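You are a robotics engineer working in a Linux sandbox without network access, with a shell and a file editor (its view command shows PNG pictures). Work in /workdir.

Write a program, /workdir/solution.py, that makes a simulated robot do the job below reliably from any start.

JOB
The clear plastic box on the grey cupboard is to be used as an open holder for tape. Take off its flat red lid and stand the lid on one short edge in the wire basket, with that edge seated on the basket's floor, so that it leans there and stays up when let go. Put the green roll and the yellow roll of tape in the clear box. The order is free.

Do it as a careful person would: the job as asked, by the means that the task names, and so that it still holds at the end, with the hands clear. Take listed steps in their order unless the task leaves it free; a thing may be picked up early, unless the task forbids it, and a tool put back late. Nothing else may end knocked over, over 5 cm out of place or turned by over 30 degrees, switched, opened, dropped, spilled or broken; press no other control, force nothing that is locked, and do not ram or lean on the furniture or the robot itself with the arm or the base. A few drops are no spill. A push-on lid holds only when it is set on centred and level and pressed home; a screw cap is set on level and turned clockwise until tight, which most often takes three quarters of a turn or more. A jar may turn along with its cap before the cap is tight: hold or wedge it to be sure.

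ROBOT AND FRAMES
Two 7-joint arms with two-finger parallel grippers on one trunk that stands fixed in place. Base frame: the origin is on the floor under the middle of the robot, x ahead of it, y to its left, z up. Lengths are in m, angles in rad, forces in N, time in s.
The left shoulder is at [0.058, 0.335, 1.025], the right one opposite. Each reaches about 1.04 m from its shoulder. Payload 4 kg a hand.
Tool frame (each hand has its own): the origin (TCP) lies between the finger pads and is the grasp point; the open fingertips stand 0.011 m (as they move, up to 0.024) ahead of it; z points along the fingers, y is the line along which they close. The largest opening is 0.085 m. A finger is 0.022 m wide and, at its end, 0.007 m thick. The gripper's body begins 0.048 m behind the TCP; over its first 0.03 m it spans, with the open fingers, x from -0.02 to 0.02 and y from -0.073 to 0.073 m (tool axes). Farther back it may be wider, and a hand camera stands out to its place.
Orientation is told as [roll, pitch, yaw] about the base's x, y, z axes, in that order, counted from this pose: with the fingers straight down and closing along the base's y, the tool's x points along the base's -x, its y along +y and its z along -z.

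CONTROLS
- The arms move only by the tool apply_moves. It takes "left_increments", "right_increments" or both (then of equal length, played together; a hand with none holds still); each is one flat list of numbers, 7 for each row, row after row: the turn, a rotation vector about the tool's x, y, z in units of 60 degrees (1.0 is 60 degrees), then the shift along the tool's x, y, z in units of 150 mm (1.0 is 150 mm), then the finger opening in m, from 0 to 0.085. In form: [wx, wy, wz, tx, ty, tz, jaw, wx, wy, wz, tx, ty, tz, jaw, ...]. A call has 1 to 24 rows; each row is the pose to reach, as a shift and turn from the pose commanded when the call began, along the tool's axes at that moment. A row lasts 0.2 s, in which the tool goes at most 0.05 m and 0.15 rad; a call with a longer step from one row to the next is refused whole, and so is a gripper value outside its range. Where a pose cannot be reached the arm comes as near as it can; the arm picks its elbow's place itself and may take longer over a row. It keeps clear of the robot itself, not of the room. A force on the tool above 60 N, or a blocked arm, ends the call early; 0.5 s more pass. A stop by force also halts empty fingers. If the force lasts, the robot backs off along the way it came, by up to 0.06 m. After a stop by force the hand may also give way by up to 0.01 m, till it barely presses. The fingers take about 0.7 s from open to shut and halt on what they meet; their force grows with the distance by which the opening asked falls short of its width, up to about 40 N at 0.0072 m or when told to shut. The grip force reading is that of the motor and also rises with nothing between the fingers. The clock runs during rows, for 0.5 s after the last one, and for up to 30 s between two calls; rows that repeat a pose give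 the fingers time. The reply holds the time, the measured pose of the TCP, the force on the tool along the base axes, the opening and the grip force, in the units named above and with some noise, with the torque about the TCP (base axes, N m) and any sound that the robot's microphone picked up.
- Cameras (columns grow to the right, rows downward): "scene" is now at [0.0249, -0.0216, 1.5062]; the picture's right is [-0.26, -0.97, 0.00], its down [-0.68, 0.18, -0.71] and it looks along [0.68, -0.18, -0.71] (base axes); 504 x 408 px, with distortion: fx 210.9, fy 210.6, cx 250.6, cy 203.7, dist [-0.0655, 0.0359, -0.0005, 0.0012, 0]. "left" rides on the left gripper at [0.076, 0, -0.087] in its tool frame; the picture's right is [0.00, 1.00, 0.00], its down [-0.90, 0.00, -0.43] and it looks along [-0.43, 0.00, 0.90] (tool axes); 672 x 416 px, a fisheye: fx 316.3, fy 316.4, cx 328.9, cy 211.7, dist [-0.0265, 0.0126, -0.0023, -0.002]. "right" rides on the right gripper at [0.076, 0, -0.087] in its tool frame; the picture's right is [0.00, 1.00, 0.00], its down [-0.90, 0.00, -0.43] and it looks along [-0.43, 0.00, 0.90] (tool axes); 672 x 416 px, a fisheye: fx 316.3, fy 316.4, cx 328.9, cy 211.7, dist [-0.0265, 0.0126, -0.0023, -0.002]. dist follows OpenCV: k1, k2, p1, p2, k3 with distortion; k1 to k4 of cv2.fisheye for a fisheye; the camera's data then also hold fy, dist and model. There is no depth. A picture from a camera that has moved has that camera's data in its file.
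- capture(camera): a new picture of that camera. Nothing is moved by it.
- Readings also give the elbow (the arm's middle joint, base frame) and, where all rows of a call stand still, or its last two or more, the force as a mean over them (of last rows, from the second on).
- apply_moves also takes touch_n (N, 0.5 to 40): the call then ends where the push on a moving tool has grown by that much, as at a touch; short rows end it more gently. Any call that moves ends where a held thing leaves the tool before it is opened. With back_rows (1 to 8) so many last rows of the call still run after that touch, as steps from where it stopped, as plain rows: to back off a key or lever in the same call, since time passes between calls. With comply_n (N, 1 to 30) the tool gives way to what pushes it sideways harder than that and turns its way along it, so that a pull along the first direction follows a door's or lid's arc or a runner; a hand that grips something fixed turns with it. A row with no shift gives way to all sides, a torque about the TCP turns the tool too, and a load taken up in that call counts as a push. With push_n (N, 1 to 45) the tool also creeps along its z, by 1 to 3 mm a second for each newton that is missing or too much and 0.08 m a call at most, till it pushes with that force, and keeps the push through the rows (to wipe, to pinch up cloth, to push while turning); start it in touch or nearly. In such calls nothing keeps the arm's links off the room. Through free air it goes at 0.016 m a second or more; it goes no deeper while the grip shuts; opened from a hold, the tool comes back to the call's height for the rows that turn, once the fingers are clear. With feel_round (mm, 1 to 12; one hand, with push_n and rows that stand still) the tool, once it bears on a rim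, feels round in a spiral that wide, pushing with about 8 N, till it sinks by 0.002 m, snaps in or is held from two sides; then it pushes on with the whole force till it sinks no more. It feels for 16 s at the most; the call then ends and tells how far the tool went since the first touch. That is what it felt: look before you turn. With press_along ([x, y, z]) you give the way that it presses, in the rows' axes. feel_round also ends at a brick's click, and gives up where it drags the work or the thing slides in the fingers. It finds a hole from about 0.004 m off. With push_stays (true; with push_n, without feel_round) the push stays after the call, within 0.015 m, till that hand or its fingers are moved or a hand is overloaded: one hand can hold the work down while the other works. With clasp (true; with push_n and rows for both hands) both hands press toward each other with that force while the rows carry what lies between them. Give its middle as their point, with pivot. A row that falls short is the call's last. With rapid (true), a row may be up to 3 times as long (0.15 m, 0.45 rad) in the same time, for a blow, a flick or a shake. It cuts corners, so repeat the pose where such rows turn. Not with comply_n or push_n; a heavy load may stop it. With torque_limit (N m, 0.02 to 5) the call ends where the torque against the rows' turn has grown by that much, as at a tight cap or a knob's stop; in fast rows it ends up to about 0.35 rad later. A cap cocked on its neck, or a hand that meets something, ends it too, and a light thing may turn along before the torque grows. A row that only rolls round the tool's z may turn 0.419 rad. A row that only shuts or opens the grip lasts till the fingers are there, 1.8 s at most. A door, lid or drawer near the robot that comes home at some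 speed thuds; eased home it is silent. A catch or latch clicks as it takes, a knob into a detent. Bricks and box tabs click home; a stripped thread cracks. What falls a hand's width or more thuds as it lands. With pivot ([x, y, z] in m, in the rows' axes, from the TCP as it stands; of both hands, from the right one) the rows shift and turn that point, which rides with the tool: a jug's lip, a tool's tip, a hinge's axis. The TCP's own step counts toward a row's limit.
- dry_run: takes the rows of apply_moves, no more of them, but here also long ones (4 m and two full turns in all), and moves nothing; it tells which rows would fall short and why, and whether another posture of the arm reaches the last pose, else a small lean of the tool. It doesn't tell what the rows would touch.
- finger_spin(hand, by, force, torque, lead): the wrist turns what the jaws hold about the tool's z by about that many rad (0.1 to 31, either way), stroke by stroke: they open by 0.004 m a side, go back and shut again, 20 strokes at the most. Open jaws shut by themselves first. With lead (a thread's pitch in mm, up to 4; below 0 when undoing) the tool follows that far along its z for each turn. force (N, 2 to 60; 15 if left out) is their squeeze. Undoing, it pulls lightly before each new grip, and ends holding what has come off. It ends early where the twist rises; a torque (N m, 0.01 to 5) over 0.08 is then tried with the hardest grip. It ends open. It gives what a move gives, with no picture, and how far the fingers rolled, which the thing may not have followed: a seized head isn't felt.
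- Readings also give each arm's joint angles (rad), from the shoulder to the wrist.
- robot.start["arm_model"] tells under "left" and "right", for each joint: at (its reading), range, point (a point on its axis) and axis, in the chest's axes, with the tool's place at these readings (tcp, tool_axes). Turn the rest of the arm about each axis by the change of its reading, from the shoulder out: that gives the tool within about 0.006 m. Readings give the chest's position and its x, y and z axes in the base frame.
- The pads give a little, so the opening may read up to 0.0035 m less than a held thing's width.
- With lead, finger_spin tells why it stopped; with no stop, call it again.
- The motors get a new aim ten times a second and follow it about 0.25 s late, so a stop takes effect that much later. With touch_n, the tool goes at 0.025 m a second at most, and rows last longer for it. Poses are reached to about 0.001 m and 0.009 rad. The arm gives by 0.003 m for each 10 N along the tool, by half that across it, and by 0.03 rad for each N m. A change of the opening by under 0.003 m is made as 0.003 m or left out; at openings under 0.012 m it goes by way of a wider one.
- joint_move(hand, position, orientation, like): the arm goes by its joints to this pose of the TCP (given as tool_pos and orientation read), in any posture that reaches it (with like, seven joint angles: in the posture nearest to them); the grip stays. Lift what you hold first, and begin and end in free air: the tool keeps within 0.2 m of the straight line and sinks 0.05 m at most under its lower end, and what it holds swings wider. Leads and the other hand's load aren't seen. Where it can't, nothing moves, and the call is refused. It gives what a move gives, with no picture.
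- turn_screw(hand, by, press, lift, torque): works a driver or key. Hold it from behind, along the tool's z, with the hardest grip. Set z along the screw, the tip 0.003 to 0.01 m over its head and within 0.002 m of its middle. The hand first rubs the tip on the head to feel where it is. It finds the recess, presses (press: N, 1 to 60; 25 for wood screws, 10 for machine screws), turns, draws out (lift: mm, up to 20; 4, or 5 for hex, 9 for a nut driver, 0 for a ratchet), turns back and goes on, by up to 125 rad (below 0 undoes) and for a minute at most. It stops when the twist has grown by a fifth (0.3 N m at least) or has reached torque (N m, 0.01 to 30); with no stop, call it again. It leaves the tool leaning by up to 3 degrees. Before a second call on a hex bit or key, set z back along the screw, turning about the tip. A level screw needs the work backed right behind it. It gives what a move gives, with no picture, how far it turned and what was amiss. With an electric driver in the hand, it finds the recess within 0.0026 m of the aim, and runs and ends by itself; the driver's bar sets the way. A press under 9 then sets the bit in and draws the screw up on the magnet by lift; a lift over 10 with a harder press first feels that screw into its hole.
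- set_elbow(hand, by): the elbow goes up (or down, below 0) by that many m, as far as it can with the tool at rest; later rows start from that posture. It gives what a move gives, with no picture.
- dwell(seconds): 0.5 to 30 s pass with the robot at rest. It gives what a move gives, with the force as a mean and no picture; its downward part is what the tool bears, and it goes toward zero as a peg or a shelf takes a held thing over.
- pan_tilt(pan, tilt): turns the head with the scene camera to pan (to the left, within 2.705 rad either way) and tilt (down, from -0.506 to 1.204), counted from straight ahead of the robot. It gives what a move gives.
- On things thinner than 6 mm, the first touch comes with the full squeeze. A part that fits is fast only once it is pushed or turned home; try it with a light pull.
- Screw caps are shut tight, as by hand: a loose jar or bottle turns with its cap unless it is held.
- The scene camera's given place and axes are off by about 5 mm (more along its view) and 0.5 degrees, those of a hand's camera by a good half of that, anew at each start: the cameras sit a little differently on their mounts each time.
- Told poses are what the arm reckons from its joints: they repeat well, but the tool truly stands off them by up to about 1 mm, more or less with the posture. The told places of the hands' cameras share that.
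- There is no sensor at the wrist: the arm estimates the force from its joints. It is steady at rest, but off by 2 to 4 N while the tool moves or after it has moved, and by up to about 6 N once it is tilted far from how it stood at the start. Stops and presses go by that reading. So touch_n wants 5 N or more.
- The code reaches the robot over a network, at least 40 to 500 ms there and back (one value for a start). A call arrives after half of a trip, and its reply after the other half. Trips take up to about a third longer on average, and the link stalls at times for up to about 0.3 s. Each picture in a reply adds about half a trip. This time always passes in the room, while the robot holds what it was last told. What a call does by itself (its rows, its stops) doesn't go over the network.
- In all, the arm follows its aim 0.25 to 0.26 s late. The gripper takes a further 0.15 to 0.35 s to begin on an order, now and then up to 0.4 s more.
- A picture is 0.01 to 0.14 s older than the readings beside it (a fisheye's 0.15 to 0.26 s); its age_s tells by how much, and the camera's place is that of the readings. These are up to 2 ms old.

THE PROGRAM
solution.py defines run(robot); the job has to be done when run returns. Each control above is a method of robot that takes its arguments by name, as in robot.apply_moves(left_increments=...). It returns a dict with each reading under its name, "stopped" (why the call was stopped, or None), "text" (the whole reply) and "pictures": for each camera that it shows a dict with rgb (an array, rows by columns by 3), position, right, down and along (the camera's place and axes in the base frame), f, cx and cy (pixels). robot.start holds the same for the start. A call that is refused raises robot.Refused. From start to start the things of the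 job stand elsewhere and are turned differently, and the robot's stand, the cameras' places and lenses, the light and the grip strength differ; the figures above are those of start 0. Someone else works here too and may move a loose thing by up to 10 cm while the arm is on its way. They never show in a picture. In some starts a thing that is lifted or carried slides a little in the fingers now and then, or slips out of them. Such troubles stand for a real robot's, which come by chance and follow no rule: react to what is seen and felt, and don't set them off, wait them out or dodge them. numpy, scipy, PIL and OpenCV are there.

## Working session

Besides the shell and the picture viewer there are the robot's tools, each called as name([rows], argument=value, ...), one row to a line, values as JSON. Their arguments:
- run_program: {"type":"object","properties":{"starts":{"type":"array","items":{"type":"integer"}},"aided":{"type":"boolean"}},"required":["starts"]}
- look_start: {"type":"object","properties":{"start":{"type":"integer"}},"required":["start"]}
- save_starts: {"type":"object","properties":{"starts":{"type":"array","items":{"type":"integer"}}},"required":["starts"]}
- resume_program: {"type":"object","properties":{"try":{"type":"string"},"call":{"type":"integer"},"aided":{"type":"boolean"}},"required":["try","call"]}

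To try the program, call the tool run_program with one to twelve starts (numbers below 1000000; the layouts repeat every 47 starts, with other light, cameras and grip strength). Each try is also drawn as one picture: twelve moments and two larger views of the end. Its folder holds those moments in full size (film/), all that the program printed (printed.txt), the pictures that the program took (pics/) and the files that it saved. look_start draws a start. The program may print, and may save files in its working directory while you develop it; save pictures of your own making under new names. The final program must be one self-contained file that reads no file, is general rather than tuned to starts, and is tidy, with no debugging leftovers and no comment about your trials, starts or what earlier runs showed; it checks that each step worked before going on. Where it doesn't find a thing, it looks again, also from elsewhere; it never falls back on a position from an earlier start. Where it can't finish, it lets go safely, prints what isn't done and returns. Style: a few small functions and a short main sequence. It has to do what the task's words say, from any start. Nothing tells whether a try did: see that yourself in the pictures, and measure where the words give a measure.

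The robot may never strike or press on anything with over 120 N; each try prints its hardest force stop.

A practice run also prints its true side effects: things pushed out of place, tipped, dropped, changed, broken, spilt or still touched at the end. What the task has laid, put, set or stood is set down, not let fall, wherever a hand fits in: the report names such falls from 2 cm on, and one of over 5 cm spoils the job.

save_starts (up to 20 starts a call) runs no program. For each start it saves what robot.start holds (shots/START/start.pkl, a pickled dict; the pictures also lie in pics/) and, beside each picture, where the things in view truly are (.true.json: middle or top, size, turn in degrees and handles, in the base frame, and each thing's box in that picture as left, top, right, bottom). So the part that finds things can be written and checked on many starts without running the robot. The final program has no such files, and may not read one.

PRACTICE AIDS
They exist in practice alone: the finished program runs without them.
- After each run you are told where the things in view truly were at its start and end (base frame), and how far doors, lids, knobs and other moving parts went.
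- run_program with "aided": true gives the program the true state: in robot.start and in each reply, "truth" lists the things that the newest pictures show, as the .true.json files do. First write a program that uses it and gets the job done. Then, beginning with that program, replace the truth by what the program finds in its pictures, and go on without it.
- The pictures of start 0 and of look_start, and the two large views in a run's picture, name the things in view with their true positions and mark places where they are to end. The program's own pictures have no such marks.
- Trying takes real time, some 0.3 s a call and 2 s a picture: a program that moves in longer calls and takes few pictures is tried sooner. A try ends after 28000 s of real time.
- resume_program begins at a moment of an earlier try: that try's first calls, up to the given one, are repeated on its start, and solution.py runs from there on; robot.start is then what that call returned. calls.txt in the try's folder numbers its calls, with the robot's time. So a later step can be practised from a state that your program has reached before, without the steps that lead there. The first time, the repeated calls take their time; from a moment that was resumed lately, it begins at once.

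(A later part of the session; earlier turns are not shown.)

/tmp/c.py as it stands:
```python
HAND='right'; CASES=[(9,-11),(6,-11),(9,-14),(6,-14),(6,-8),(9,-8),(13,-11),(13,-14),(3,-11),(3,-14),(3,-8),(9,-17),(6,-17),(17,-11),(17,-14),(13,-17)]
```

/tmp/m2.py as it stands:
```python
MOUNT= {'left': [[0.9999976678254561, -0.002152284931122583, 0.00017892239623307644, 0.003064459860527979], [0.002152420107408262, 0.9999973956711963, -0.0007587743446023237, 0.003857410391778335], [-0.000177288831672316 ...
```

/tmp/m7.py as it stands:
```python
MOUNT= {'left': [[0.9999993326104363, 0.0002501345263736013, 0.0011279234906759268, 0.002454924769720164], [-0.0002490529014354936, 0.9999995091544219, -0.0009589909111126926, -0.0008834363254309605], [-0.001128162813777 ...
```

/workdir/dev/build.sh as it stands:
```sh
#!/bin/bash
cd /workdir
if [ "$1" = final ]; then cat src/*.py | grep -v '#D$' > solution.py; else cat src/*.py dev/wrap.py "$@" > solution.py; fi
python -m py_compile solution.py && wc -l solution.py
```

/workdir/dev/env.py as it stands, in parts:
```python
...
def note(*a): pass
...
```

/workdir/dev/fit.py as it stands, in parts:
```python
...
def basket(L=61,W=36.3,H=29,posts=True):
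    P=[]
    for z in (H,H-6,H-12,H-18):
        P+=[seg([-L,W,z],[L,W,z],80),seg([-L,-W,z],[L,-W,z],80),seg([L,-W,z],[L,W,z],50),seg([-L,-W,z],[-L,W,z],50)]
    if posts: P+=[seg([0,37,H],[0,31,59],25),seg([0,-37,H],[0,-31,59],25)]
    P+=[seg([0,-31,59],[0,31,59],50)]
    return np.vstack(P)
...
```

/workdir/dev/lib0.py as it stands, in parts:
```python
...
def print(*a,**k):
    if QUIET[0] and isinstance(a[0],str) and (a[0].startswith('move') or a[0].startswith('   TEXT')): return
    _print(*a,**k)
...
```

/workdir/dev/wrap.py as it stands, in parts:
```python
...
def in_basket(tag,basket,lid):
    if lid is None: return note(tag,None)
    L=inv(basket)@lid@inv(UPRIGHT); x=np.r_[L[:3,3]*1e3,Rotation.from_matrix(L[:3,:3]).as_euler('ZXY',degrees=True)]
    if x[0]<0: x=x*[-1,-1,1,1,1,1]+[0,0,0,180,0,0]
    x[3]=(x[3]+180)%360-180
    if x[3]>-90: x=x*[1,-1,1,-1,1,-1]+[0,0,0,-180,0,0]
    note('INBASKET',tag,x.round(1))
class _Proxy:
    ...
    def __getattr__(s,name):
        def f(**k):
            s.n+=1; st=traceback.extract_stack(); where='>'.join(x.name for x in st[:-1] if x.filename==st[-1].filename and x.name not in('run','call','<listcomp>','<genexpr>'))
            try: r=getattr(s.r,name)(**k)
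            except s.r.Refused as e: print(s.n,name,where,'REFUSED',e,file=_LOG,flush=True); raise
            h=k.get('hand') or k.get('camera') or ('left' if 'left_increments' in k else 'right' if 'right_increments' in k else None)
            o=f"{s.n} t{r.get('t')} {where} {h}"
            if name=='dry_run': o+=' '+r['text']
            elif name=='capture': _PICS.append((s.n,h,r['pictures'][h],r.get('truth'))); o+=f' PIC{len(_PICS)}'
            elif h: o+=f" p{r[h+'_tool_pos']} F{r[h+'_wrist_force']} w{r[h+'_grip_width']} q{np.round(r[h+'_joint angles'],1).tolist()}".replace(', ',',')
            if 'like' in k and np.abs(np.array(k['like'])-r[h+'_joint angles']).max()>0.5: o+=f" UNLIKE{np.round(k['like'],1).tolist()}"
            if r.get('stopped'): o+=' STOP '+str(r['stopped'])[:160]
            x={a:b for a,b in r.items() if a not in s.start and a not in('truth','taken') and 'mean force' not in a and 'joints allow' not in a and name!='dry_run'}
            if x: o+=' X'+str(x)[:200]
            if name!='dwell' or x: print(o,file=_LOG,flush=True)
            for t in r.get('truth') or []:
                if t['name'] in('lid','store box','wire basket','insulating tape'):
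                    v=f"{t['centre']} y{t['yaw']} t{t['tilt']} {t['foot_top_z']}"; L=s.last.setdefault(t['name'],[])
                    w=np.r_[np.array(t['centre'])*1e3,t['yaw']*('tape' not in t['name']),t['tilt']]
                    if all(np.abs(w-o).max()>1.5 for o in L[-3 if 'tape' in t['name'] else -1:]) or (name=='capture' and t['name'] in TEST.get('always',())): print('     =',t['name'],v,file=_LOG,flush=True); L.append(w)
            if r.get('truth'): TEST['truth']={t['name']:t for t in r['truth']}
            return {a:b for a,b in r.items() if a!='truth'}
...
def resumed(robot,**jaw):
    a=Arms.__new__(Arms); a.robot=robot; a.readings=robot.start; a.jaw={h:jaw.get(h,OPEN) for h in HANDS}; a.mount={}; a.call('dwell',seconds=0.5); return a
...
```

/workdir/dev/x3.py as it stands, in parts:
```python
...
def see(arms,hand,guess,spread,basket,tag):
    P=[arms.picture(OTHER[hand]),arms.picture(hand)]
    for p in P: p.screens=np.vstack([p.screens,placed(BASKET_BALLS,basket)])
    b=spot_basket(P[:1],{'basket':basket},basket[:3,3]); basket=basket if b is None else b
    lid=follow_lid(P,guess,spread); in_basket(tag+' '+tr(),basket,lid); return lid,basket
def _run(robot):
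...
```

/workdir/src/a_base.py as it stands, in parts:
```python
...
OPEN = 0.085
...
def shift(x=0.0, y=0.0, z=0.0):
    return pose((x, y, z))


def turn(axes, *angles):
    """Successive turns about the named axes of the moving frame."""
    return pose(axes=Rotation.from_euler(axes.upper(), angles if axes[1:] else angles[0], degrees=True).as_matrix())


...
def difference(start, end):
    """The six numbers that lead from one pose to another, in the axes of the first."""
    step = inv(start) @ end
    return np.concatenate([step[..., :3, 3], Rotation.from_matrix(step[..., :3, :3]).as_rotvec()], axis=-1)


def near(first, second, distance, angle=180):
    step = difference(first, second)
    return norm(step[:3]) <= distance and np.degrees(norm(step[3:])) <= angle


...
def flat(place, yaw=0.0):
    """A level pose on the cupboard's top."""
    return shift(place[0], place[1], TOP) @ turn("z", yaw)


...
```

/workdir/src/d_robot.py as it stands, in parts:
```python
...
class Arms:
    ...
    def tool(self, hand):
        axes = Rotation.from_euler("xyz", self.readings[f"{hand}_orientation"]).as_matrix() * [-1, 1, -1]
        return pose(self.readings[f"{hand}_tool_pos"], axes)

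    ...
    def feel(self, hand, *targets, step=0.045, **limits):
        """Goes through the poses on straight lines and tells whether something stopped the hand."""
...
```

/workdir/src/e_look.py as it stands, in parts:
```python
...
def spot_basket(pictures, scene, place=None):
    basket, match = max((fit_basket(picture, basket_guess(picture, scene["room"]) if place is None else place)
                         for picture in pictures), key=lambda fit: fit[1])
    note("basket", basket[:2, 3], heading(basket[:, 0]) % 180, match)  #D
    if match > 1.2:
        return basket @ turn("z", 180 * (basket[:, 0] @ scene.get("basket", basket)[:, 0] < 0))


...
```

resume_program(try="031_start7", call=56, aided=true)

```text
start 7: the program ran to its end; ended at 310 s after 112 calls; force stops 0; side effects: basket was pushed out of place; store box/cap is still touched; picture: runs/033_start7/film.png
truly, at the start (base frame, m): store box middle [0.8, -0.098, 0.83], turned 39.0 degrees; lid middle [0.8, -0.098, 0.859], turned 39.0 degrees; wire basket middle [0.922, -0.018, 0.83], turned 129.0 degrees; insulating tape middle [0.644, -0.02, 0.809], turned -10.0 degrees; insulating tape middle [0.537, -0.09, 0.809], turned -110.0 degrees
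truly, at the end (base frame, m): store box middle [0.79, -0.088, 0.83], turned 50.0 degrees; lid middle [0.899, -0.007, 0.931], turned 177.0 degrees; wire basket middle [0.906, 0.02, 0.83], turned 87.0 degrees; insulating tape middle [0.644, -0.02, 0.809], turned -10.0 degrees; insulating tape middle [0.537, -0.09, 0.809], turned -110.0 degrees; buffed ring middle [0.839, 0.083, 0.801], turned 49.0 degrees; buffed ring middle [0.806, 0.071, 0.801], turned 149.0 degrees; cleaner timer dial middle [0.98, 0.171, 0.862], turned to 0.0 degrees (shut 0.0, open 150.0); cleaner lid middle [1.069, 0.125, 0.926], turned to -0.0 degrees (shut 0.0, open 105.0); ultrasonic cleaner middle [1.064, 0.132, 0.861], turned -141.0 degrees; cleaner start key middle [1.043, 0.208, 0.856], slid to -0.0 (shut 0.0, open 0.002); ultrasonic cleaner plug middle [1.125, -0.101, 0.98], turned -141.0 degrees; ultrasonic cleaner cord middle [1.111, -0.047, 0.836]
truly, parts that move: cleaner timer dial turns from 0 (shut) to 150 (open) degrees: 0 at the start, 0 to 0 on the way, 0 at the end; cleaner lid turns from 0 (shut) to 105 (open) degrees: -0 at the start, -0 to -0 on the way, -0 at the end; right low cupboard door turns from 0 (shut) to 108 (open) degrees: 0 at the start, 0 to 0 on the way, 0 at the end; cleaner start key slides from 0 (shut) to 2 (open) mm: -0 at the start, -0 to -0 on the way, -0 at the end
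EXC Failed('the right hand did not get there: out of reach')
```

```bash
cd /workdir && grep -E 'CASE|INBASKET [fso]|OPEN|GAP|Error|Failed' runs/033_start7/trace.txt | sed 's/# //; s/INBASKET//; s/  */ /g' | cut -c1-130
```

```text
CASE (9, -11)
 felt [ 38.6 -13.5 20.9 -120.9 9.2 -10.7]
 seen t9 f0.808 [ 38.1 -12.9 20.8 -119.2 8.8 -11.2]
OPEN ['t10 f0.808', 't10 f0.808', 't10 f0.808', 't10 f0.808', 't10 f0.808']
 open t10 f0.808 [ 39.7 -12.8 20.5 -119.2 9.5 -10.3]
GAP -2.295
CASE (6, -11)
 felt [ 36.5 -14.3 19.1 -121.2 6. -11. ]
 seen t6 f0.808 [ 39.2 -11.8 19.2 -119.5 5.7 -11. ]
OPEN ['t6 f0.808', 't6 f0.808', 't6 f0.808', 't6 f0.808', 't6 f0.808']
 open t6 f0.808 [ 69.3 -12.8 19.1 -120. 5.7 -10.7]
GAP -0.946
CASE (9, -14)
 felt [ 35.8 -16.2 24.2 -121.1 8.8 -14. ]
 seen t9 f0.809 [ 60.6 -15.9 24. -108.3 8.5 -14. ]
OPEN ['t10 f0.812', 't11 f0.812', 't13 f0.812', 't16 f0.813', 't18 f0.813']
 open t18 f0.813 [ 64.8 -12. 21.4 -107.5 17.9 -2.8]
GAP -20.347
CASE (6, -14)
 felt [ 37.7 -13.9 32.7 -118.4 5.7 -14.6]
 seen t6 f0.818 [ 31.7 1. 32.4 -99.4 6. -14.3]
OPEN ['t4 f0.808', 't3 f0.808', 't1 f0.808', 't-1 f0.808', 't-4 f0.807']
 open t-4 f0.807 [ 27.4 -11. 22.9 -100. -3.8 -18.8]
GAP 17.063
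CASE (6, -8)
 raise Failed(f"the {hand} hand did not get there: {self.readings['stopped'] or 'out of reach'}")
<run_path>.Failed: the right hand did not get there: out of reach
```

```bash
cd /workdir && grep -E 'CASE|# basket|= wire' runs/033_start7/trace.txt | cut -c1-90 | head -30; python - <<'E'
p='/workdir/dev/x3.py'; s=open(p).read()
s=s.replace("""    b=spot_basket(P[:1],{'basket':basket},basket[:3,3]); basket=basket if b is None else b
""","""    t=TEST['truth']['wire basket']; b=flat(t['centre'],t['yaw']); basket=b@turn('z',180*(b[:,0]@basket[:,0]<0))
    if tag=='hover':
        b=spot_basket(P[:1],{'basket':basket},basket[:3,3]); note('BASKETERR',b is not None and (difference(basket,b)[[0,1,5]]*[1e3,1e3,57.3]).round(1)); basket=b if b is not None and near(b,basket,0.004,4) else basket
""")
open(p,'w').write(s)
E
echo "HAND='right'; CASES=[(9,-14),(6,-14),(6,-8),(9,-8),(13,-11),(13,-14),(3,-11),(3,-14),(3,-8),(9,-17),(6,-17),(17,-11),(17,-14),(13,-17)]" > /tmp/c.py; dev/build.sh dev/x3.py /tmp/m7.py /tmp/c.py
cat > dev/cases.sh <<'E'
#!/bin/bash
grep -E 'CASE|INBASKET [so]|OPEN|BASKETERR|Error|Failed:' /workdir/runs/$1/trace.txt | sed "s/# //; s/INBASKET//; s/  */ /g; s/ f0.8[0-9]*'//g; s/'t//g; s/BASKETERR/berr/" | tr '\n' ' ' | sed 's/CASE/\n/g'; echo
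E
chmod +x dev/cases.sh
```

```text
     = wire basket [0.922, -0.018, 0.83] y129.0 t0 [0.8, 0.86]
# CASE (9, -11)
# basket [ 0.9228 -0.0174] 129.5 2.2902908
# basket [ 0.9228 -0.0174] 128.5 1.3393333
# basket [ 0.9221 -0.0166] 128.5 1.4065264
# CASE (6, -11)
# basket [ 0.9236 -0.0167] 129.0 2.3492358
# basket [ 0.9209 -0.015 ] 127.5 1.4171234
# basket [0.9033 0.0093] 128.0 1.5187689
     = wire basket [0.907, -0.004, 0.856] y116.0 t12 [0.818, 0.894]
# CASE (9, -14)
# basket [0.906  0.0039] 126.5 1.7626578
     = wire basket [0.911, -0.007, 0.83] y114.0 t0 [0.8, 0.86]
     = wire basket [0.911, -0.005, 0.83] y113.0 t0 [0.8, 0.86]
     = wire basket [0.914, -0.003, 0.832] y112.0 t3 [0.8, 0.864]
# basket [0.904  0.0281] 114.0 1.2401175
     = wire basket [0.913, -0.003, 0.83] y112.0 t0 [0.8, 0.86]
# basket [0.9032 0.03  ] 114.0 1.0860512
     = wire basket [0.907, 0.015, 0.853] y98.0 t13 [0.815, 0.891]
# CASE (6, -14)
# basket [0.9063 0.0309] 106.5 1.6353248
     = wire basket [0.906, 0.019, 0.83] y87.0 t0 [0.8, 0.86]
# basket [0.9059 0.0219] 87.5 1.41812
# basket [0.9068 0.0209] 87.0 1.2233255
# CASE (6, -8)
# basket [0.9047 0.018 ] 87.5 1.541011
968 solution.py
```

resume_program(try="031_start7", call=56, aided=true)

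```text
start 7: the program ran to its end; ended at 710 s after 367 calls; force stops 0; side effects: store box/cap is still touched; picture: runs/034_start7/film.png
truly, at the start (base frame, m): store box middle [0.8, -0.098, 0.83], turned 39.0 degrees; lid middle [0.8, -0.098, 0.859], turned 39.0 degrees; wire basket middle [0.922, -0.018, 0.83], turned 129.0 degrees; insulating tape middle [0.644, -0.02, 0.809], turned -10.0 degrees; insulating tape middle [0.537, -0.09, 0.809], turned -110.0 degrees
truly, at the end (base frame, m): store box middle [0.79, -0.088, 0.83], turned 50.0 degrees; lid middle [0.948, -0.021, 0.959], turned -138.0 degrees; wire basket middle [0.919, -0.011, 0.83], turned 121.0 degrees; insulating tape middle [0.644, -0.02, 0.809], turned -10.0 degrees; insulating tape middle [0.537, -0.09, 0.809], turned -110.0 degrees; cleaner timer dial middle [0.98, 0.171, 0.862], turned to 0.0 degrees (shut 0.0, open 150.0); ultrasonic cleaner plug middle [1.125, -0.101, 0.98], turned -141.0 degrees; cleaner lid middle [1.069, 0.125, 0.926], turned to -0.0 degrees (shut 0.0, open 105.0); ultrasonic cleaner middle [1.064, 0.132, 0.861], turned -141.0 degrees; cleaner start key middle [1.043, 0.208, 0.856], slid to -0.0 (shut 0.0, open 0.002); ultrasonic cleaner cord middle [1.111, -0.047, 0.836]; plastic jug middle [1.292, 0.17, 0.872], turned -51.0 degrees
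truly, parts that move: cleaner timer dial turns from 0 (shut) to 150 (open) degrees: 0 at the start, 0 to 0 on the way, 0 at the end; cleaner lid turns from 0 (shut) to 105 (open) degrees: -0 at the start, -0 to -0 on the way, -0 at the end; cleaner start key slides from 0 (shut) to 2 (open) mm: -0 at the start, -0 to -0 on the way, -0 at the end
```

```bash
cd /workdir && dev/cases.sh 034_start7
```

```text
 (9, -14) berr [ 0. -1. 0.5]  seen t9 f0.81 [ 36.6 -14.4 26.1 -119.8 9.1 -14.6] OPEN [10, 11, 14, 16, 19]  open t19 f0.807 [ 38.5 -17.3 28.1 -117. 18.7 -18. ] 
 (6, -14) berr [-1. -1. 0.5]  seen t6 f0.807 [ 35.8 -14.9 20.6 -120.2 5.6 -13.9] OPEN [6, 6, 6, 6, 6]  open t6 f0.807 [ 35.9 -14.2 20.1 -120.7 5.8 -12.5] 
 (6, -8) berr [ 0. -1. -0.]  seen t6 f0.809 [ 37.6 -10.9 18.1 -120.5 5.7 -7.7] OPEN [6, 6, 6, 6, 6]  open t6 f0.809 [ 38.1 -10.6 18.2 -120.5 5.8 -7.5] 
 (9, -8) berr [-0. -1. -0.5]  seen t9 f0.809 [ 39.3 -11.5 19.2 -120.7 9.2 -7.6] OPEN [11, 12, 12, 12, 12]  open t12 f0.81 [ 41.2 -11.4 19.5 -120.4 12.4 -6. ] 
 (13, -11) berr [-0. -1. -0.5]  seen t13 f0.808 [ 40.3 -13.5 21.6 -119.8 13. -10.7] OPEN [15, 16, 18, 21, 24]  open t24 f0.811 [ 44.8 -12.5 22.7 -118.5 23.4 -5.6] 
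 (13, -14) berr [-1. -1. -0.5]  seen t13 f0.807 [ 39.6 -14.5 23.5 -120.1 12.9 -13.9] OPEN [14, 14, 14, 14, 14]  open t14 f0.807 [ 40.3 -14.1 22.3 -120.1 13.6 -11.8] 
 (3, -11) berr [ 0. -1. 0.5]  seen t3 f0.808 [ 36.2 -11.4 18.5 -120.6 2.4 -10.8] OPEN [1, 0, -2, -5, -8]  open t-8 f0.808 [ 33.5 -7.8 15.8 -121.8 -7.6 -8.6] 
 (3, -14) berr [-1. -1. -0.]  seen t3 f0.807 [ 35.3 -13.3 20.4 -120.8 2.7 -14.1] OPEN [1, 0, -2, -5, -8]  open t-8 f0.807 [ 32. -8.8 16.7 -121.6 -7.8 -10.7] 
 (3, -8) berr [ 0. -1. 0.5]  seen t3 f0.809 [ 35.5 -10.4 18.4 -120.5 2.7 -8.4] OPEN [3, 3, 3, 3, 3]  open t3 f0.809 [ 35.5 -10.4 18.4 -120.5 2.8 -8.2] 
 (9, -17) berr [ 0. -1. 0.]  seen t9 f0.808 [ 35. -15.8 26. -119.6 8.4 -17.2] OPEN [10, 11, 13, 16, 19]  open t19 f0.807 [ 38.3 -17.8 28.3 -116.6 18.6 -18.4] 
 (6, -17) berr [ 0. -1. 0.5]  seen t5 f0.808 [ 33.4 -14.5 24.5 -120.5 5.4 -17.2] OPEN [4, 3, 1, -2, -4]  open t-4 f0.807 [ 32.2 -10.6 18.1 -121.9 -4.4 -11.9] 
 (17, -11) berr [ 0. -1. 0.5]  seen t17 f0.808 [ 39.4 -13.6 23.5 -118.9 16.6 -10.7] OPEN [17, 17, 17, 17, 17]  open t17 f0.808 [ 39.8 -13.7 23.6 -118.8 16.7 -10.8] 
 (17, -14) berr [-0. -1. -0.5]  seen t17 f0.808 [ 40. -13.6 25.7 -118.9 16.8 -13.5] OPEN [16, 16, 16, 16, 16]  open t16 f0.808 [ 40.6 -14.1 23.5 -119.1 16.6 -10.6] 
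 (13, -17) berr [-1. -1. -0.5]  seen t13 f0.808 [ 36.9 -16.4 26.9 -119.7 12.7 -17. ] OPEN [14, 15, 17, 20, 22]  open t22 f0.808 [ 39.7 -17.6 29.6 -116.5 22.5 -17.8] 
```

```bash
cd /workdir && grep -E 'CASE|>feel right|felt' runs/034_start7/trace.txt | grep -B2 -E 'felt' | sed 's/q\[[^]]*\]//' | cut -c1-200 | head -14;  echo "HAND='right'; CASES=[(9,-11),(16,-12),(16,-13.5),(16,-10.5),(14,-12),(18,-12),(20,-12),(20,-10),(11,-12),(11,-10),(8,-10),(8,-12),(8,-13.5),(14,-13.5),(16,-9),(23,-11),(11,-13.5),(13,-9)]" > /tmp/c.py; dev/build.sh dev/x3.py /tmp/m2.py /tmp/c.py
```

```text
9 t140.2 _run>feel right p[0.9177,-0.0268,0.9765] F[-0.4,0.1,-0.3] w0.0165 
10 t143.9 _run>feel right p[0.9171,-0.0269,0.9715] F[-0.1,0.6,2.4] w0.0165  STOP stopped in row 15 (right hand): the force on the tool changed by as much as was asked; the commanded pose now lies on t
# INBASKET felt [  37.8  -15.9   26.  -120.9    9.3  -14.1]
--
35 t180.9 _run>feel right p[0.9172,-0.0357,0.969] F[-0.9,0.1,0.5] w0.0165 
36 t185.2 _run>feel right p[0.9136,-0.0348,0.9597] F[-2.5,-0.7,4.2] w0.0165 
# INBASKET felt [  35.2  -15.3   20.5 -121.1    5.9  -13.8]
--
61 t222.7 _run>feel right p[0.9109,-0.0357,0.9606] F[-1.5,-1.1,0.3] w0.0165 
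62 t226.8 _run>feel right p[0.909,-0.0345,0.9527] F[-1.4,-0.2,4.5] w0.0165 
# INBASKET felt [  38.5  -10.7   17.9 -121.     6.    -7.7]
--
87 t263.0 _run>feel right p[0.9106,-0.0298,0.9623] F[-1.5,0.7,1.3] w0.0165 
88 t267.3 _run>feel right p[0.9086,-0.0271,0.9534] F[-1.1,-0.7,3.9] w0.0165 
968 solution.py
```

resume_program(try="031_start2", call=56, aided=true)

```text
start 2: the program ran to its end; ended at 236 s after 74 calls; force stops 0; side effects: none; picture: runs/035_start2/film.png
truly, at the start (base frame, m): store box middle [0.777, -0.028, 0.83], turned 41.0 degrees; lid middle [0.777, -0.028, 0.859], turned 41.0 degrees; wire basket middle [0.961, 0.015, 0.83], turned 94.0 degrees; insulating tape middle [0.62, 0.018, 0.809], turned -17.0 degrees; insulating tape middle [0.538, -0.137, 0.809], turned -170.0 degrees
truly, at the end (base frame, m): store box middle [0.749, -0.045, 0.83], turned 49.0 degrees; lid middle [0.924, 0.062, 0.844], turned -59.0 degrees; wire basket middle [0.955, 0.021, 0.83], turned 96.0 degrees; insulating tape middle [0.62, 0.018, 0.809], turned -17.0 degrees; insulating tape middle [0.538, -0.137, 0.809], turned -170.0 degrees; cleaner lid middle [1.04, 0.203, 0.926], turned to -0.0 degrees (shut 0.0, open 105.0); cleaner timer dial middle [0.95, 0.246, 0.862], turned to 0.0 degrees (shut 0.0, open 150.0); ultrasonic cleaner plug middle [1.103, -0.021, 0.98], turned -139.0 degrees; buffed ring middle [0.811, 0.155, 0.801], turned 51.0 degrees; buffed ring middle [0.829, 0.187, 0.801], turned -49.0 degrees; buffed ring middle [0.778, 0.141, 0.801], turned 151.0 degrees; ultrasonic cleaner middle [1.034, 0.209, 0.861], turned -139.0 degrees; ultrasonic cleaner cord middle [1.087, 0.032, 0.836]; plastic jug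 middle [1.261, 0.254, 0.872], turned -49.0 degrees
truly, parts that move: cleaner timer dial turns from 0 (shut) to 150 (open) degrees: 0 at the start, 0 to 0 on the way, 0 at the end; cleaner lid turns from 0 (shut) to 105 (open) degrees: -0 at the start, -0 to -0 on the way, -0 at the end
EXC TypeError("'NoneType' object is not subscriptable")
```

```bash
cd /workdir && dev/cases.sh 035_start2
```

```text
 (9, -11) berr [2. 1. 0.]  seen t9 f0.808 [ 38. -14.3 19.5 -120.3 9.2 -11.3] OPEN [9, 9, 9, 9, 9]  open t9 f0.808 [ 38.3 -14.5 19.7 -120.2 9.5 -11.4] 
 (16, -12) berr [ 3. 1. -0.5]  seen t16 f0.808 [ 39.3 -16.3 22.3 -117.7 16. -12.3] OPEN [17, 17, 17, 17, 17]  open t17 f0.808 [ 39.2 -16.2 22.1 -118. 16.8 -11.7] 
 (16, -13.5) berr [ 2. 1. -0.5] OPEN [72, 72, 72, 72, 72] TypeError: 'NoneType' object is not subscriptable 
```

```bash
cd /workdir && sed 's/q\[[^]]*\]//' runs/035_start2/trace.txt | grep -A26 'CASE (16, -13.5' | cut -c1-260; cat runs/035_start2/printed.txt | head -5 | cut -c1-300
```

```text
# CASE (16, -13.5)
59 tNone _run>see>picture left PIC14
61 tNone _run>see>picture right PIC15
# basket [0.9538 0.0239] 95.5 1.9365176
# BASKETERR [ 2.   1.  -0.5]
# follow 0.987 [-17.6553   6.276   -3.6757   1.905   -1.8255  -8.6779] [ 0.9432 -0.0031  0.9406]
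# INBASKET hover t14 f0.855 [  50.5   -2.8   60.4 -115.9   14.3   -2.4]
62 t216.6 _run>move>feel right p[0.8783,-0.0136,0.9714] F[0.2,-1.9,0.3] w0.0168 
     = lid [0.941, 0.003, 0.921] y-20.0 t75 [0.828, 1.014]
63 t218.7 _run>feel right p[0.8765,-0.0199,0.9613] F[-0.5,-2.0,0.8] w0.0099 
     = lid [0.938, 0.035, 0.88] y-62.0 t38 [0.819, 0.941]
64 t219.3 _run>feel right p[0.8764,-0.0197,0.9612] F[-0.4,-2.1,0.8] w0.0  STOP stopped in row 1 (right hand): the held thing left the tool; the commanded pose is now the measured one X{'stopped in row 1 (right hand)': 'the held thing left the tool; the command
     = lid [0.924, 0.062, 0.844] y-59.0 t18 [0.808, 0.881]
# INBASKET felt [  42.7  -13.2   32.8 -115.2   16.2  -13.3]
66 tNone _run>see>picture left PIC16
68 tNone _run>see>picture right PIC17
# follow 0.019 [-6.1976 -4.4286 -0.0901  0.1424 -0.151   0.0989] [0.9438 0.0013 0.905 ]
# seen t72 f0.808 None
69 t224.1 _run>grip right p[0.8764,-0.0197,0.9612] F[-0.5,-2.0,0.9] w0.0209 
70 t225.5 _run>grip right p[0.8764,-0.0197,0.9612] F[-0.5,-2.0,0.8] w0.0281 
71 t227.0 _run>grip right p[0.8764,-0.0197,0.9612] F[-0.5,-2.0,0.8] w0.038 
72 t228.5 _run>grip right p[0.8764,-0.0197,0.9613] F[-0.4,-2.1,0.8] w0.0499 
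73 t230.0 _run>grip right p[0.8764,-0.0197,0.9612] F[-0.5,-2.0,0.9] w0.0621 
# OPEN ['t72 f0.808', 't72 f0.808', 't72 f0.808', 't72 f0.808', 't72 f0.808']
Traceback (most recent call last):
  File "solution.py", line 924, in run
    try: _setup(robot); _run(_Proxy(robot))
EXC TypeError("'NoneType' object is not subscriptable")
```

```bash
cd /workdir && sed 's/q\[[^]]*\]//' runs/035_start2/trace.txt | grep -B12 'CASE (16, -1' | cut -c1-200; grep -n follow runs/035_start2/trace.txt | cut -c1-100; ls runs/035_start2/film; grep -h 'X{' runs/035_start2/trace.txt | sed 's/.*X{//' | cut -c1-300
```

```text
23 tNone _run>see>picture left PIC6
25 tNone _run>see>picture right PIC7
# follow 1.0 [ 0.0301  0.1987  0.4973 -0.0928 -0.1485  0.1568] [ 0.9513 -0.0115  0.9005]
# INBASKET open t9 f0.808 [  38.3  -14.5   19.7 -120.2    9.5  -11.4]
# GAP -0.077
26 t159.0 _run>feel right p[0.9015,-0.0367,0.9419] F[-0.9,-1.4,0.6] w0.0623 
27 t160.5 _run>grip right p[0.9015,-0.0366,0.9418] F[-0.7,-1.4,0.8] w0.0403 
28 t162.0 _run>grip right p[0.9015,-0.0366,0.9418] F[-0.7,-1.4,0.9] w0.0252 
29 t163.5 _run>grip right p[0.9015,-0.0366,0.9419] F[-0.6,-1.2,1.6] w0.0165 
     = wire basket [0.959, 0.019, 0.83] y95.0 t0 [0.8, 0.86]
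30 t167.0 _run>feel right p[0.9008,-0.0296,1.0066] F[1.8,-2.1,0.3] w0.0165 
     = lid [0.953, -0.01, 0.957] y-23.0 t81 [0.867, 1.048]
# CASE (16, -12)
--
# OPEN ['t17 f0.808', 't17 f0.808', 't17 f0.808', 't17 f0.808', 't17 f0.808']
50 tNone _run>see>picture left PIC12
52 tNone _run>see>picture right PIC13
# follow 1.0 [-0.2595  0.1433  0.2734  0.4549 -0.443   0.1308] [0.9442 0.0006 0.8993]
# INBASKET open t17 f0.808 [  39.2  -16.2   22.1 -118.    16.8  -11.7]
# GAP -2.785
53 t202.4 _run>feel right p[0.8915,-0.022,0.9381] F[-1.2,-0.9,0.9] w0.0623 
54 t203.9 _run>grip right p[0.8915,-0.022,0.9381] F[-1.1,-0.9,0.8] w0.0403 
55 t205.4 _run>grip right p[0.8915,-0.022,0.9381] F[-1.0,-0.9,0.8] w0.0252 
56 t206.9 _run>grip right p[0.8916,-0.0221,0.9382] F[-0.9,-1.5,0.4] w0.0165 
57 t210.4 _run>feel right p[0.8908,-0.0162,1.0036] F[0.2,-3.3,0.3] w0.0168 
     = lid [0.942, -0.002, 0.942] y-48.0 t76 [0.855, 1.028]
# CASE (16, -13.5)
12:# follow 0.989 [-1.9916 -3.1682 -0.119   0.0336  0.1424 -1.1888] [ 0.9471 -0.0034  0.9578]
26:# follow 0.995 [0.5481 0.4594 0.4373 0.1746 0.1587 0.0348] [ 0.9514 -0.0116  0.9004]
36:# follow 1.0 [ 0.0301  0.1987  0.4973 -0.0928 -0.1485  0.1568] [ 0.9513 -0.0115  0.9005]
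51:# follow 0.996 [-3.6549 -0.8523 -0.8251  0.6332 -0.062  -3.9203] [ 0.9533 -0.0094  0.9567]
64:# follow 0.994 [ 0.267   0.5981 -0.059   0.1388 -0.0078 -0.0192] [ 0.9444 -0.0008  0.8998]
75:# follow 1.0 [-0.2595  0.1433  0.2734  0.4549 -0.443   0.1308] [0.9442 0.0006 0.8993]
89:# follow 0.987 [-17.6553   6.276   -3.6757   1.905   -1.8255  -8.6779] [ 0.9432 -0.0031  0.9406]
100:# follow 0.019 [-6.1976 -4.4286 -0.0901  0.1424 -0.151   0.0989] [0.9438 0.0013 0.905 ]
00_53s.png
01_67s.png
02_78s.png
03_89s.png
04_101s.png
05_120s.png
06_137s.png
07_155s.png
08_174s.png
09_198s.png
10_222s.png
11_236s.png
'stopped in row 1 (right hand)': 'the held thing left the tool; the commanded pose is now the measured one'}
```

```bash
cd /workdir && wc -l runs/035_start2/calls.txt; grep -E ' (206.9|210.4) s' runs/035_start2/calls.txt; sed -i "s/ w{r\[h+'_grip_width'\]} q/ w{r[h+'_grip_width']} g{r[h+'_gripper_force']} q/" dev/wrap.py; cat > /tmp/x.py <<'E'
def _run(robot):
    arms=resumed(robot,right=0); print(robot.start['right_gripper_force'],robot.start['right_grip_width'])
    T=arms.tool('right')
    for z in (0.01,0,0.01,0,0.01,0,0.01,0): arms.feel('right',shift(z=z)@T,step=0.002)
E
dev/build.sh /tmp/x.py
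```

```text
130 runs/035_start2/calls.txt
112 206.9 s apply_moves
113 210.4 s apply_moves
936 solution.py
```

resume_program(try="035_start2", call=113, aided=true)

```text
start 2: the program ran to its end; ended at 227 s after 9 calls; force stops 0; side effects: store box/cap is still touched; picture: runs/036_start2/film.png
truly, at the start (base frame, m): store box middle [0.777, -0.028, 0.83], turned 41.0 degrees; lid middle [0.777, -0.028, 0.859], turned 41.0 degrees; wire basket middle [0.961, 0.015, 0.83], turned 94.0 degrees; insulating tape middle [0.62, 0.018, 0.809], turned -17.0 degrees; insulating tape middle [0.538, -0.137, 0.809], turned -170.0 degrees
truly, at the end (base frame, m): store box middle [0.749, -0.045, 0.83], turned 49.0 degrees; lid middle [0.935, 0.003, 0.965], turned 4.0 degrees; wire basket middle [0.951, 0.033, 0.83], turned 103.0 degrees; insulating tape middle [0.62, 0.018, 0.809], turned -17.0 degrees; insulating tape middle [0.538, -0.137, 0.809], turned -170.0 degrees; cleaner lid middle [1.04, 0.203, 0.926], turned to -0.0 degrees (shut 0.0, open 105.0); ultrasonic cleaner plug middle [1.103, -0.021, 0.98], turned -139.0 degrees; cleaner timer dial middle [0.95, 0.246, 0.862], turned to 0.0 degrees (shut 0.0, open 150.0); buffed ring middle [0.811, 0.155, 0.801], turned 51.0 degrees; buffed ring middle [0.829, 0.187, 0.801], turned -49.0 degrees; buffed ring middle [0.778, 0.141, 0.801], turned 151.0 degrees; ultrasonic cleaner middle [1.034, 0.209, 0.861], turned -139.0 degrees; ultrasonic cleaner cord middle [1.087, 0.032, 0.836]; plastic jug middle [1.261, 0.254, 0.872], turned -49.0 degrees
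truly, parts that move: cleaner lid turns from 0 (shut) to 105 (open) degrees: -0 at the start, -0 to -0 on the way, -0 at the end; cleaner timer dial turns from 0 (shut) to 150 (open) degrees: 0 at the start, 0 to 0 on the way, 0 at the end
34.4 0.0188
```

```bash
cd /workdir && sed 's/q\[[^]]*\]//' runs/036_start2/trace.txt | cut -c1-150
```

```text
     = store box [0.749, -0.045, 0.83] y49.0 t0 [0.8, 0.861]
     = lid [0.936, 0.004, 0.966] y4.0 t75 [0.87, 1.062]
     = wire basket [0.951, 0.033, 0.83] y103.0 t0 [0.8, 0.86]
     = insulating tape [0.62, 0.018, 0.809] y-17.0 t0 [0.8, 0.819]
     = insulating tape [0.538, -0.137, 0.809] y-170.0 t0 [0.8, 0.819]
2 t213.4 _run>feel right p[0.8911,-0.0166,1.0133] F[-0.3,-1.9,-0.1] w0.0188 g35.0 
     = lid [0.936, 0.003, 0.976] y4.0 t75 [0.88, 1.072]
3 t215.2 _run>feel right p[0.8903,-0.0166,1.003] F[-0.1,-1.2,1.0] w0.0188 g34.7 
     = lid [0.936, 0.004, 0.965] y4.0 t75 [0.869, 1.062]
4 t217.1 _run>feel right p[0.8909,-0.0166,1.0139] F[0.8,-2.6,-0.6] w0.0188 g35.0 
     = lid [0.936, 0.004, 0.976] y4.0 t76 [0.88, 1.073]
5 t219.0 _run>feel right p[0.8911,-0.0169,1.003] F[0.6,-1.6,-0.2] w0.0188 g34.3 
     = lid [0.936, 0.004, 0.965] y5.0 t76 [0.869, 1.062]
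6 t220.9 _run>feel right p[0.8909,-0.016,1.0144] F[-0.4,-2.4,-0.5] w0.0188 g34.9 
     = lid [0.936, 0.004, 0.977] y4.0 t76 [0.881, 1.073]
7 t222.8 _run>feel right p[0.8909,-0.0162,1.0028] F[0.5,-1.6,0.0] w0.0188 g34.5 
     = lid [0.936, 0.004, 0.965] y4.0 t76 [0.869, 1.061]
8 t224.7 _run>feel right p[0.8919,-0.0165,1.0141] F[-0.9,-2.0,-0.8] w0.0188 g34.7 
     = lid [0.937, 0.004, 0.976] y4.0 t76 [0.88, 1.073]
9 t226.6 _run>feel right p[0.8896,-0.0166,1.003] F[0.7,-1.7,1.4] w0.0188 g35.0 
     = lid [0.935, 0.004, 0.965] y4.0 t76 [0.869, 1.062]
# cpu 0.662
```

```bash
cd /workdir && echo "HAND='right'; CASES=[(16,-13.5),(16,-10.5),(14,-12),(18,-12),(20,-12),(11,-12),(11,-10),(8,-10),(8,-12),(14,-13.5),(16,-9),(23,-11),(11,-13.5),(9,-11,(2.5,0,0,0)),(9,-11,(-2.5,0,0,0)),(9,-11,(0,2.5,0,0)),(9,-11,(0,-2.5,0,0)),(9,-11,(0,0,0,4)),(9,-11,(0,0,0,-4))]" > /tmp/c.py; dev/build.sh dev/x3.py /tmp/m7.py /tmp/c.py
```

```text
968 solution.py
```

resume_program(try="031_start7", call=56, aided=true)

```text
start 7: the program ran to its end; ended at 923 s after 497 calls; force stops 0; side effects: store box/cap is still touched; picture: runs/037_start7/film.png
truly, at the start (base frame, m): store box middle [0.8, -0.098, 0.83], turned 39.0 degrees; lid middle [0.8, -0.098, 0.859], turned 39.0 degrees; wire basket middle [0.922, -0.018, 0.83], turned 129.0 degrees; insulating tape middle [0.644, -0.02, 0.809], turned -10.0 degrees; insulating tape middle [0.537, -0.09, 0.809], turned -110.0 degrees
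truly, at the end (base frame, m): store box middle [0.79, -0.088, 0.83], turned 50.0 degrees; lid middle [0.95, -0.044, 0.96], turned -145.0 degrees; wire basket middle [0.928, -0.022, 0.83], turned 114.0 degrees; insulating tape middle [0.644, -0.02, 0.809], turned -10.0 degrees; insulating tape middle [0.537, -0.09, 0.809], turned -110.0 degrees; cleaner timer dial middle [0.98, 0.171, 0.862], turned to 0.0 degrees (shut 0.0, open 150.0); ultrasonic cleaner plug middle [1.125, -0.101, 0.98], turned -141.0 degrees; cleaner lid middle [1.069, 0.125, 0.926], turned to -0.0 degrees (shut 0.0, open 105.0); ultrasonic cleaner middle [1.064, 0.132, 0.861], turned -141.0 degrees; cleaner start key middle [1.043, 0.208, 0.856], slid to -0.0 (shut 0.0, open 0.002); ultrasonic cleaner cord middle [1.111, -0.047, 0.836]
truly, parts that move: cleaner timer dial turns from 0 (shut) to 150 (open) degrees: 0 at the start, 0 to 0 on the way, 0 at the end; cleaner lid turns from 0 (shut) to 105 (open) degrees: -0 at the start, -0 to -0 on the way, -0 at the end; cleaner start key slides from 0 (shut) to 2 (open) mm: -0 at the start, -0 to -0 on the way, -0 at the end
```

```bash
cd /workdir && dev/cases.sh 037_start7
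```

```text
 (16, -13.5) berr [ 0. -1. 0.5]  seen t16 f0.808 [ 40.6 -15.4 24.7 -119.3 15.9 -13.7] OPEN [16, 16, 16, 16, 16]  open t16 f0.808 [ 40.4 -14.1 22.8 -119.6 16.1 -10.7] 
 (16, -10.5) berr [ 0. -1. -0.]  seen t16 f0.808 [ 40.7 -14. 22.4 -119.8 15.9 -10.2] OPEN [17, 18, 21, 23, 26]  open t26 f0.811 [ 44.6 -12.8 23.5 -118.6 25.7 -5.5] 
 (14, -12) berr [-0. -1. -0.5]  seen t14 f0.807 [ 39.7 -14.9 22.7 -119.5 13.8 -11.9] OPEN [15, 16, 16, 16, 16]  open t16 f0.808 [ 40.8 -14.7 23. -118.9 16.2 -11.2] 
 (18, -12) berr [-0. -1. -0.5]  seen t18 f0.809 [ 40.1 -13.7 24.8 -118.3 17.5 -12. ] OPEN [18, 18, 18, 18, 18]  open t18 f0.809 [ 40.5 -13.7 24.8 -118.1 17.6 -12. ] 
 (20, -12) berr [ 0. -2. 0.]  seen t20 f0.809 [ 41.5 -13.9 25.9 -117.4 19.8 -11.7] OPEN [21, 22, 25, 27, 30]  open t30 f0.811 [ 45.9 -13.8 26.5 -117.3 29.6 -7.9] 
 (11, -12) berr [0. 0. 0.]  seen t11 f0.807 [ 39.4 -14. 21.8 -120.8 11.1 -11.7] OPEN [12, 12, 12, 12, 12]  open t12 f0.808 [ 39.9 -13.7 22. -120.7 12.1 -11.2] 
 (11, -10) berr [-1. -1. 0.]  seen t11 f0.808 [ 38.3 -13.5 20.8 -120.1 10.8 -10. ] OPEN [11, 11, 11, 11, 11]  open t11 f0.808 [ 39.3 -12.6 20.9 -120. 10.9 -9.5] 
 (8, -10) berr [ 0. -1. 0.]  seen t8 f0.808 [ 37.4 -12.3 19.9 -120.8 7.7 -10.2] OPEN [8, 8, 8, 8, 8]  open t8 f0.808 [ 37.7 -12.4 19.9 -120.5 7.8 -10.1] 
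 (8, -12) berr [-0. -2. -0.5]  seen t8 f0.808 [ 36.2 -13.6 20.5 -120.4 7.6 -11.7] OPEN [8, 8, 8, 8, 8]  open t8 f0.808 [ 37.6 -12.4 20.2 -120.5 7.8 -10.9] 
 (14, -13.5) berr [ 0. -2. 1.]  seen t14 f0.81 [ 38.8 -12.6 26.7 -118. 13.7 -13.7] OPEN [15, 16, 18, 21, 24]  open t24 f0.809 [ 40.5 -14.5 29.4 -113.7 23.8 -15.8] 
 (16, -9) berr [-1. -1. 0.]  seen t16 f0.809 [ 40. -13.2 21.6 -119.8 15.7 -9. ] OPEN [17, 19, 21, 24, 26]  open t26 f0.811 [ 45.3 -11.7 24.3 -118.3 26.4 -5. ] 
 (23, -11) berr [-1. -1. 0.5]  seen t23 f0.809 [ 41.9 -15. 25.7 -118.1 23.1 -10.3] OPEN [24, 26, 28, 30, 32]  open t32 f0.812 [ 44.5 -13.2 27.5 -115.9 32.1 -6.6] 
 (11, -13.5) berr [ 0. -1. 0.5]  seen t11 f0.807 [ 37.9 -14.3 22.9 -120.2 11.1 -13. ] OPEN [12, 12, 12, 12, 12]  open t12 f0.808 [ 38.6 -14.4 22.3 -120. 12.2 -11.5] 
 (9, -11, (2.5, 0, 0, 0)) berr [ 0. -2. -0.]  seen t9 f0.808 [ 37.1 -13.5 20.5 -121.2 8.4 -10.5] OPEN [9, 9, 9, 9, 9]  open t9 f0.808 [ 38.3 -12.8 20.2 -121.6 9.5 -9.4] 
 (9, -11, (-2.5, 0, 0, 0)) berr [ 0. -1. 0.5]  seen t9 f0.808 [ 36.4 -12.5 20.9 -120.5 8.8 -10.2] OPEN [9, 9, 9, 9, 9]  open t9 f0.808 [ 37.4 -12.3 20.9 -120.3 9. -10. ] 
 (9, -11, (0, 2.5, 0, 0)) berr [ 0. -2. 0.5]  seen t9 f0.808 [ 37.4 -13.3 20.7 -121.6 8.9 -10.5] OPEN [9, 9, 9, 9, 9]  open t9 f0.808 [ 39.2 -12.3 20.2 -121.3 9.6 -8.7] 
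 (9, -11, (0, -2.5, 0, 0)) berr [ 0. -1. -0.]  seen t9 f0.808 [ 36.5 -13.2 20.9 -121. 8.7 -10.7] OPEN [10, 10, 10, 10, 10]  open t10 f0.808 [ 38.8 -12. 20.7 -120.7 10.1 -9. ] 
 (9, -11, (0, 0, 0, 4)) berr [-0. -2. -0.5]  seen t9 f0.808 [ 37.8 -12.6 21.2 -117.3 9. -10.5] OPEN [9, 9, 9, 9, 9]  open t9 f0.809 [ 38.2 -10.9 20.2 -118.8 9.5 -7.8] 
 (9, -11, (0, 0, 0, -4)) berr [-0. -1. -0.5]  seen t9 f0.807 [ 36.6 -13.9 20.8 -122.1 8.7 -11.3] OPEN [10, 10, 10, 10, 10]  open t10 f0.808 [ 39.2 -13. 20.7 -120.8 9.9 -10.3] 
```

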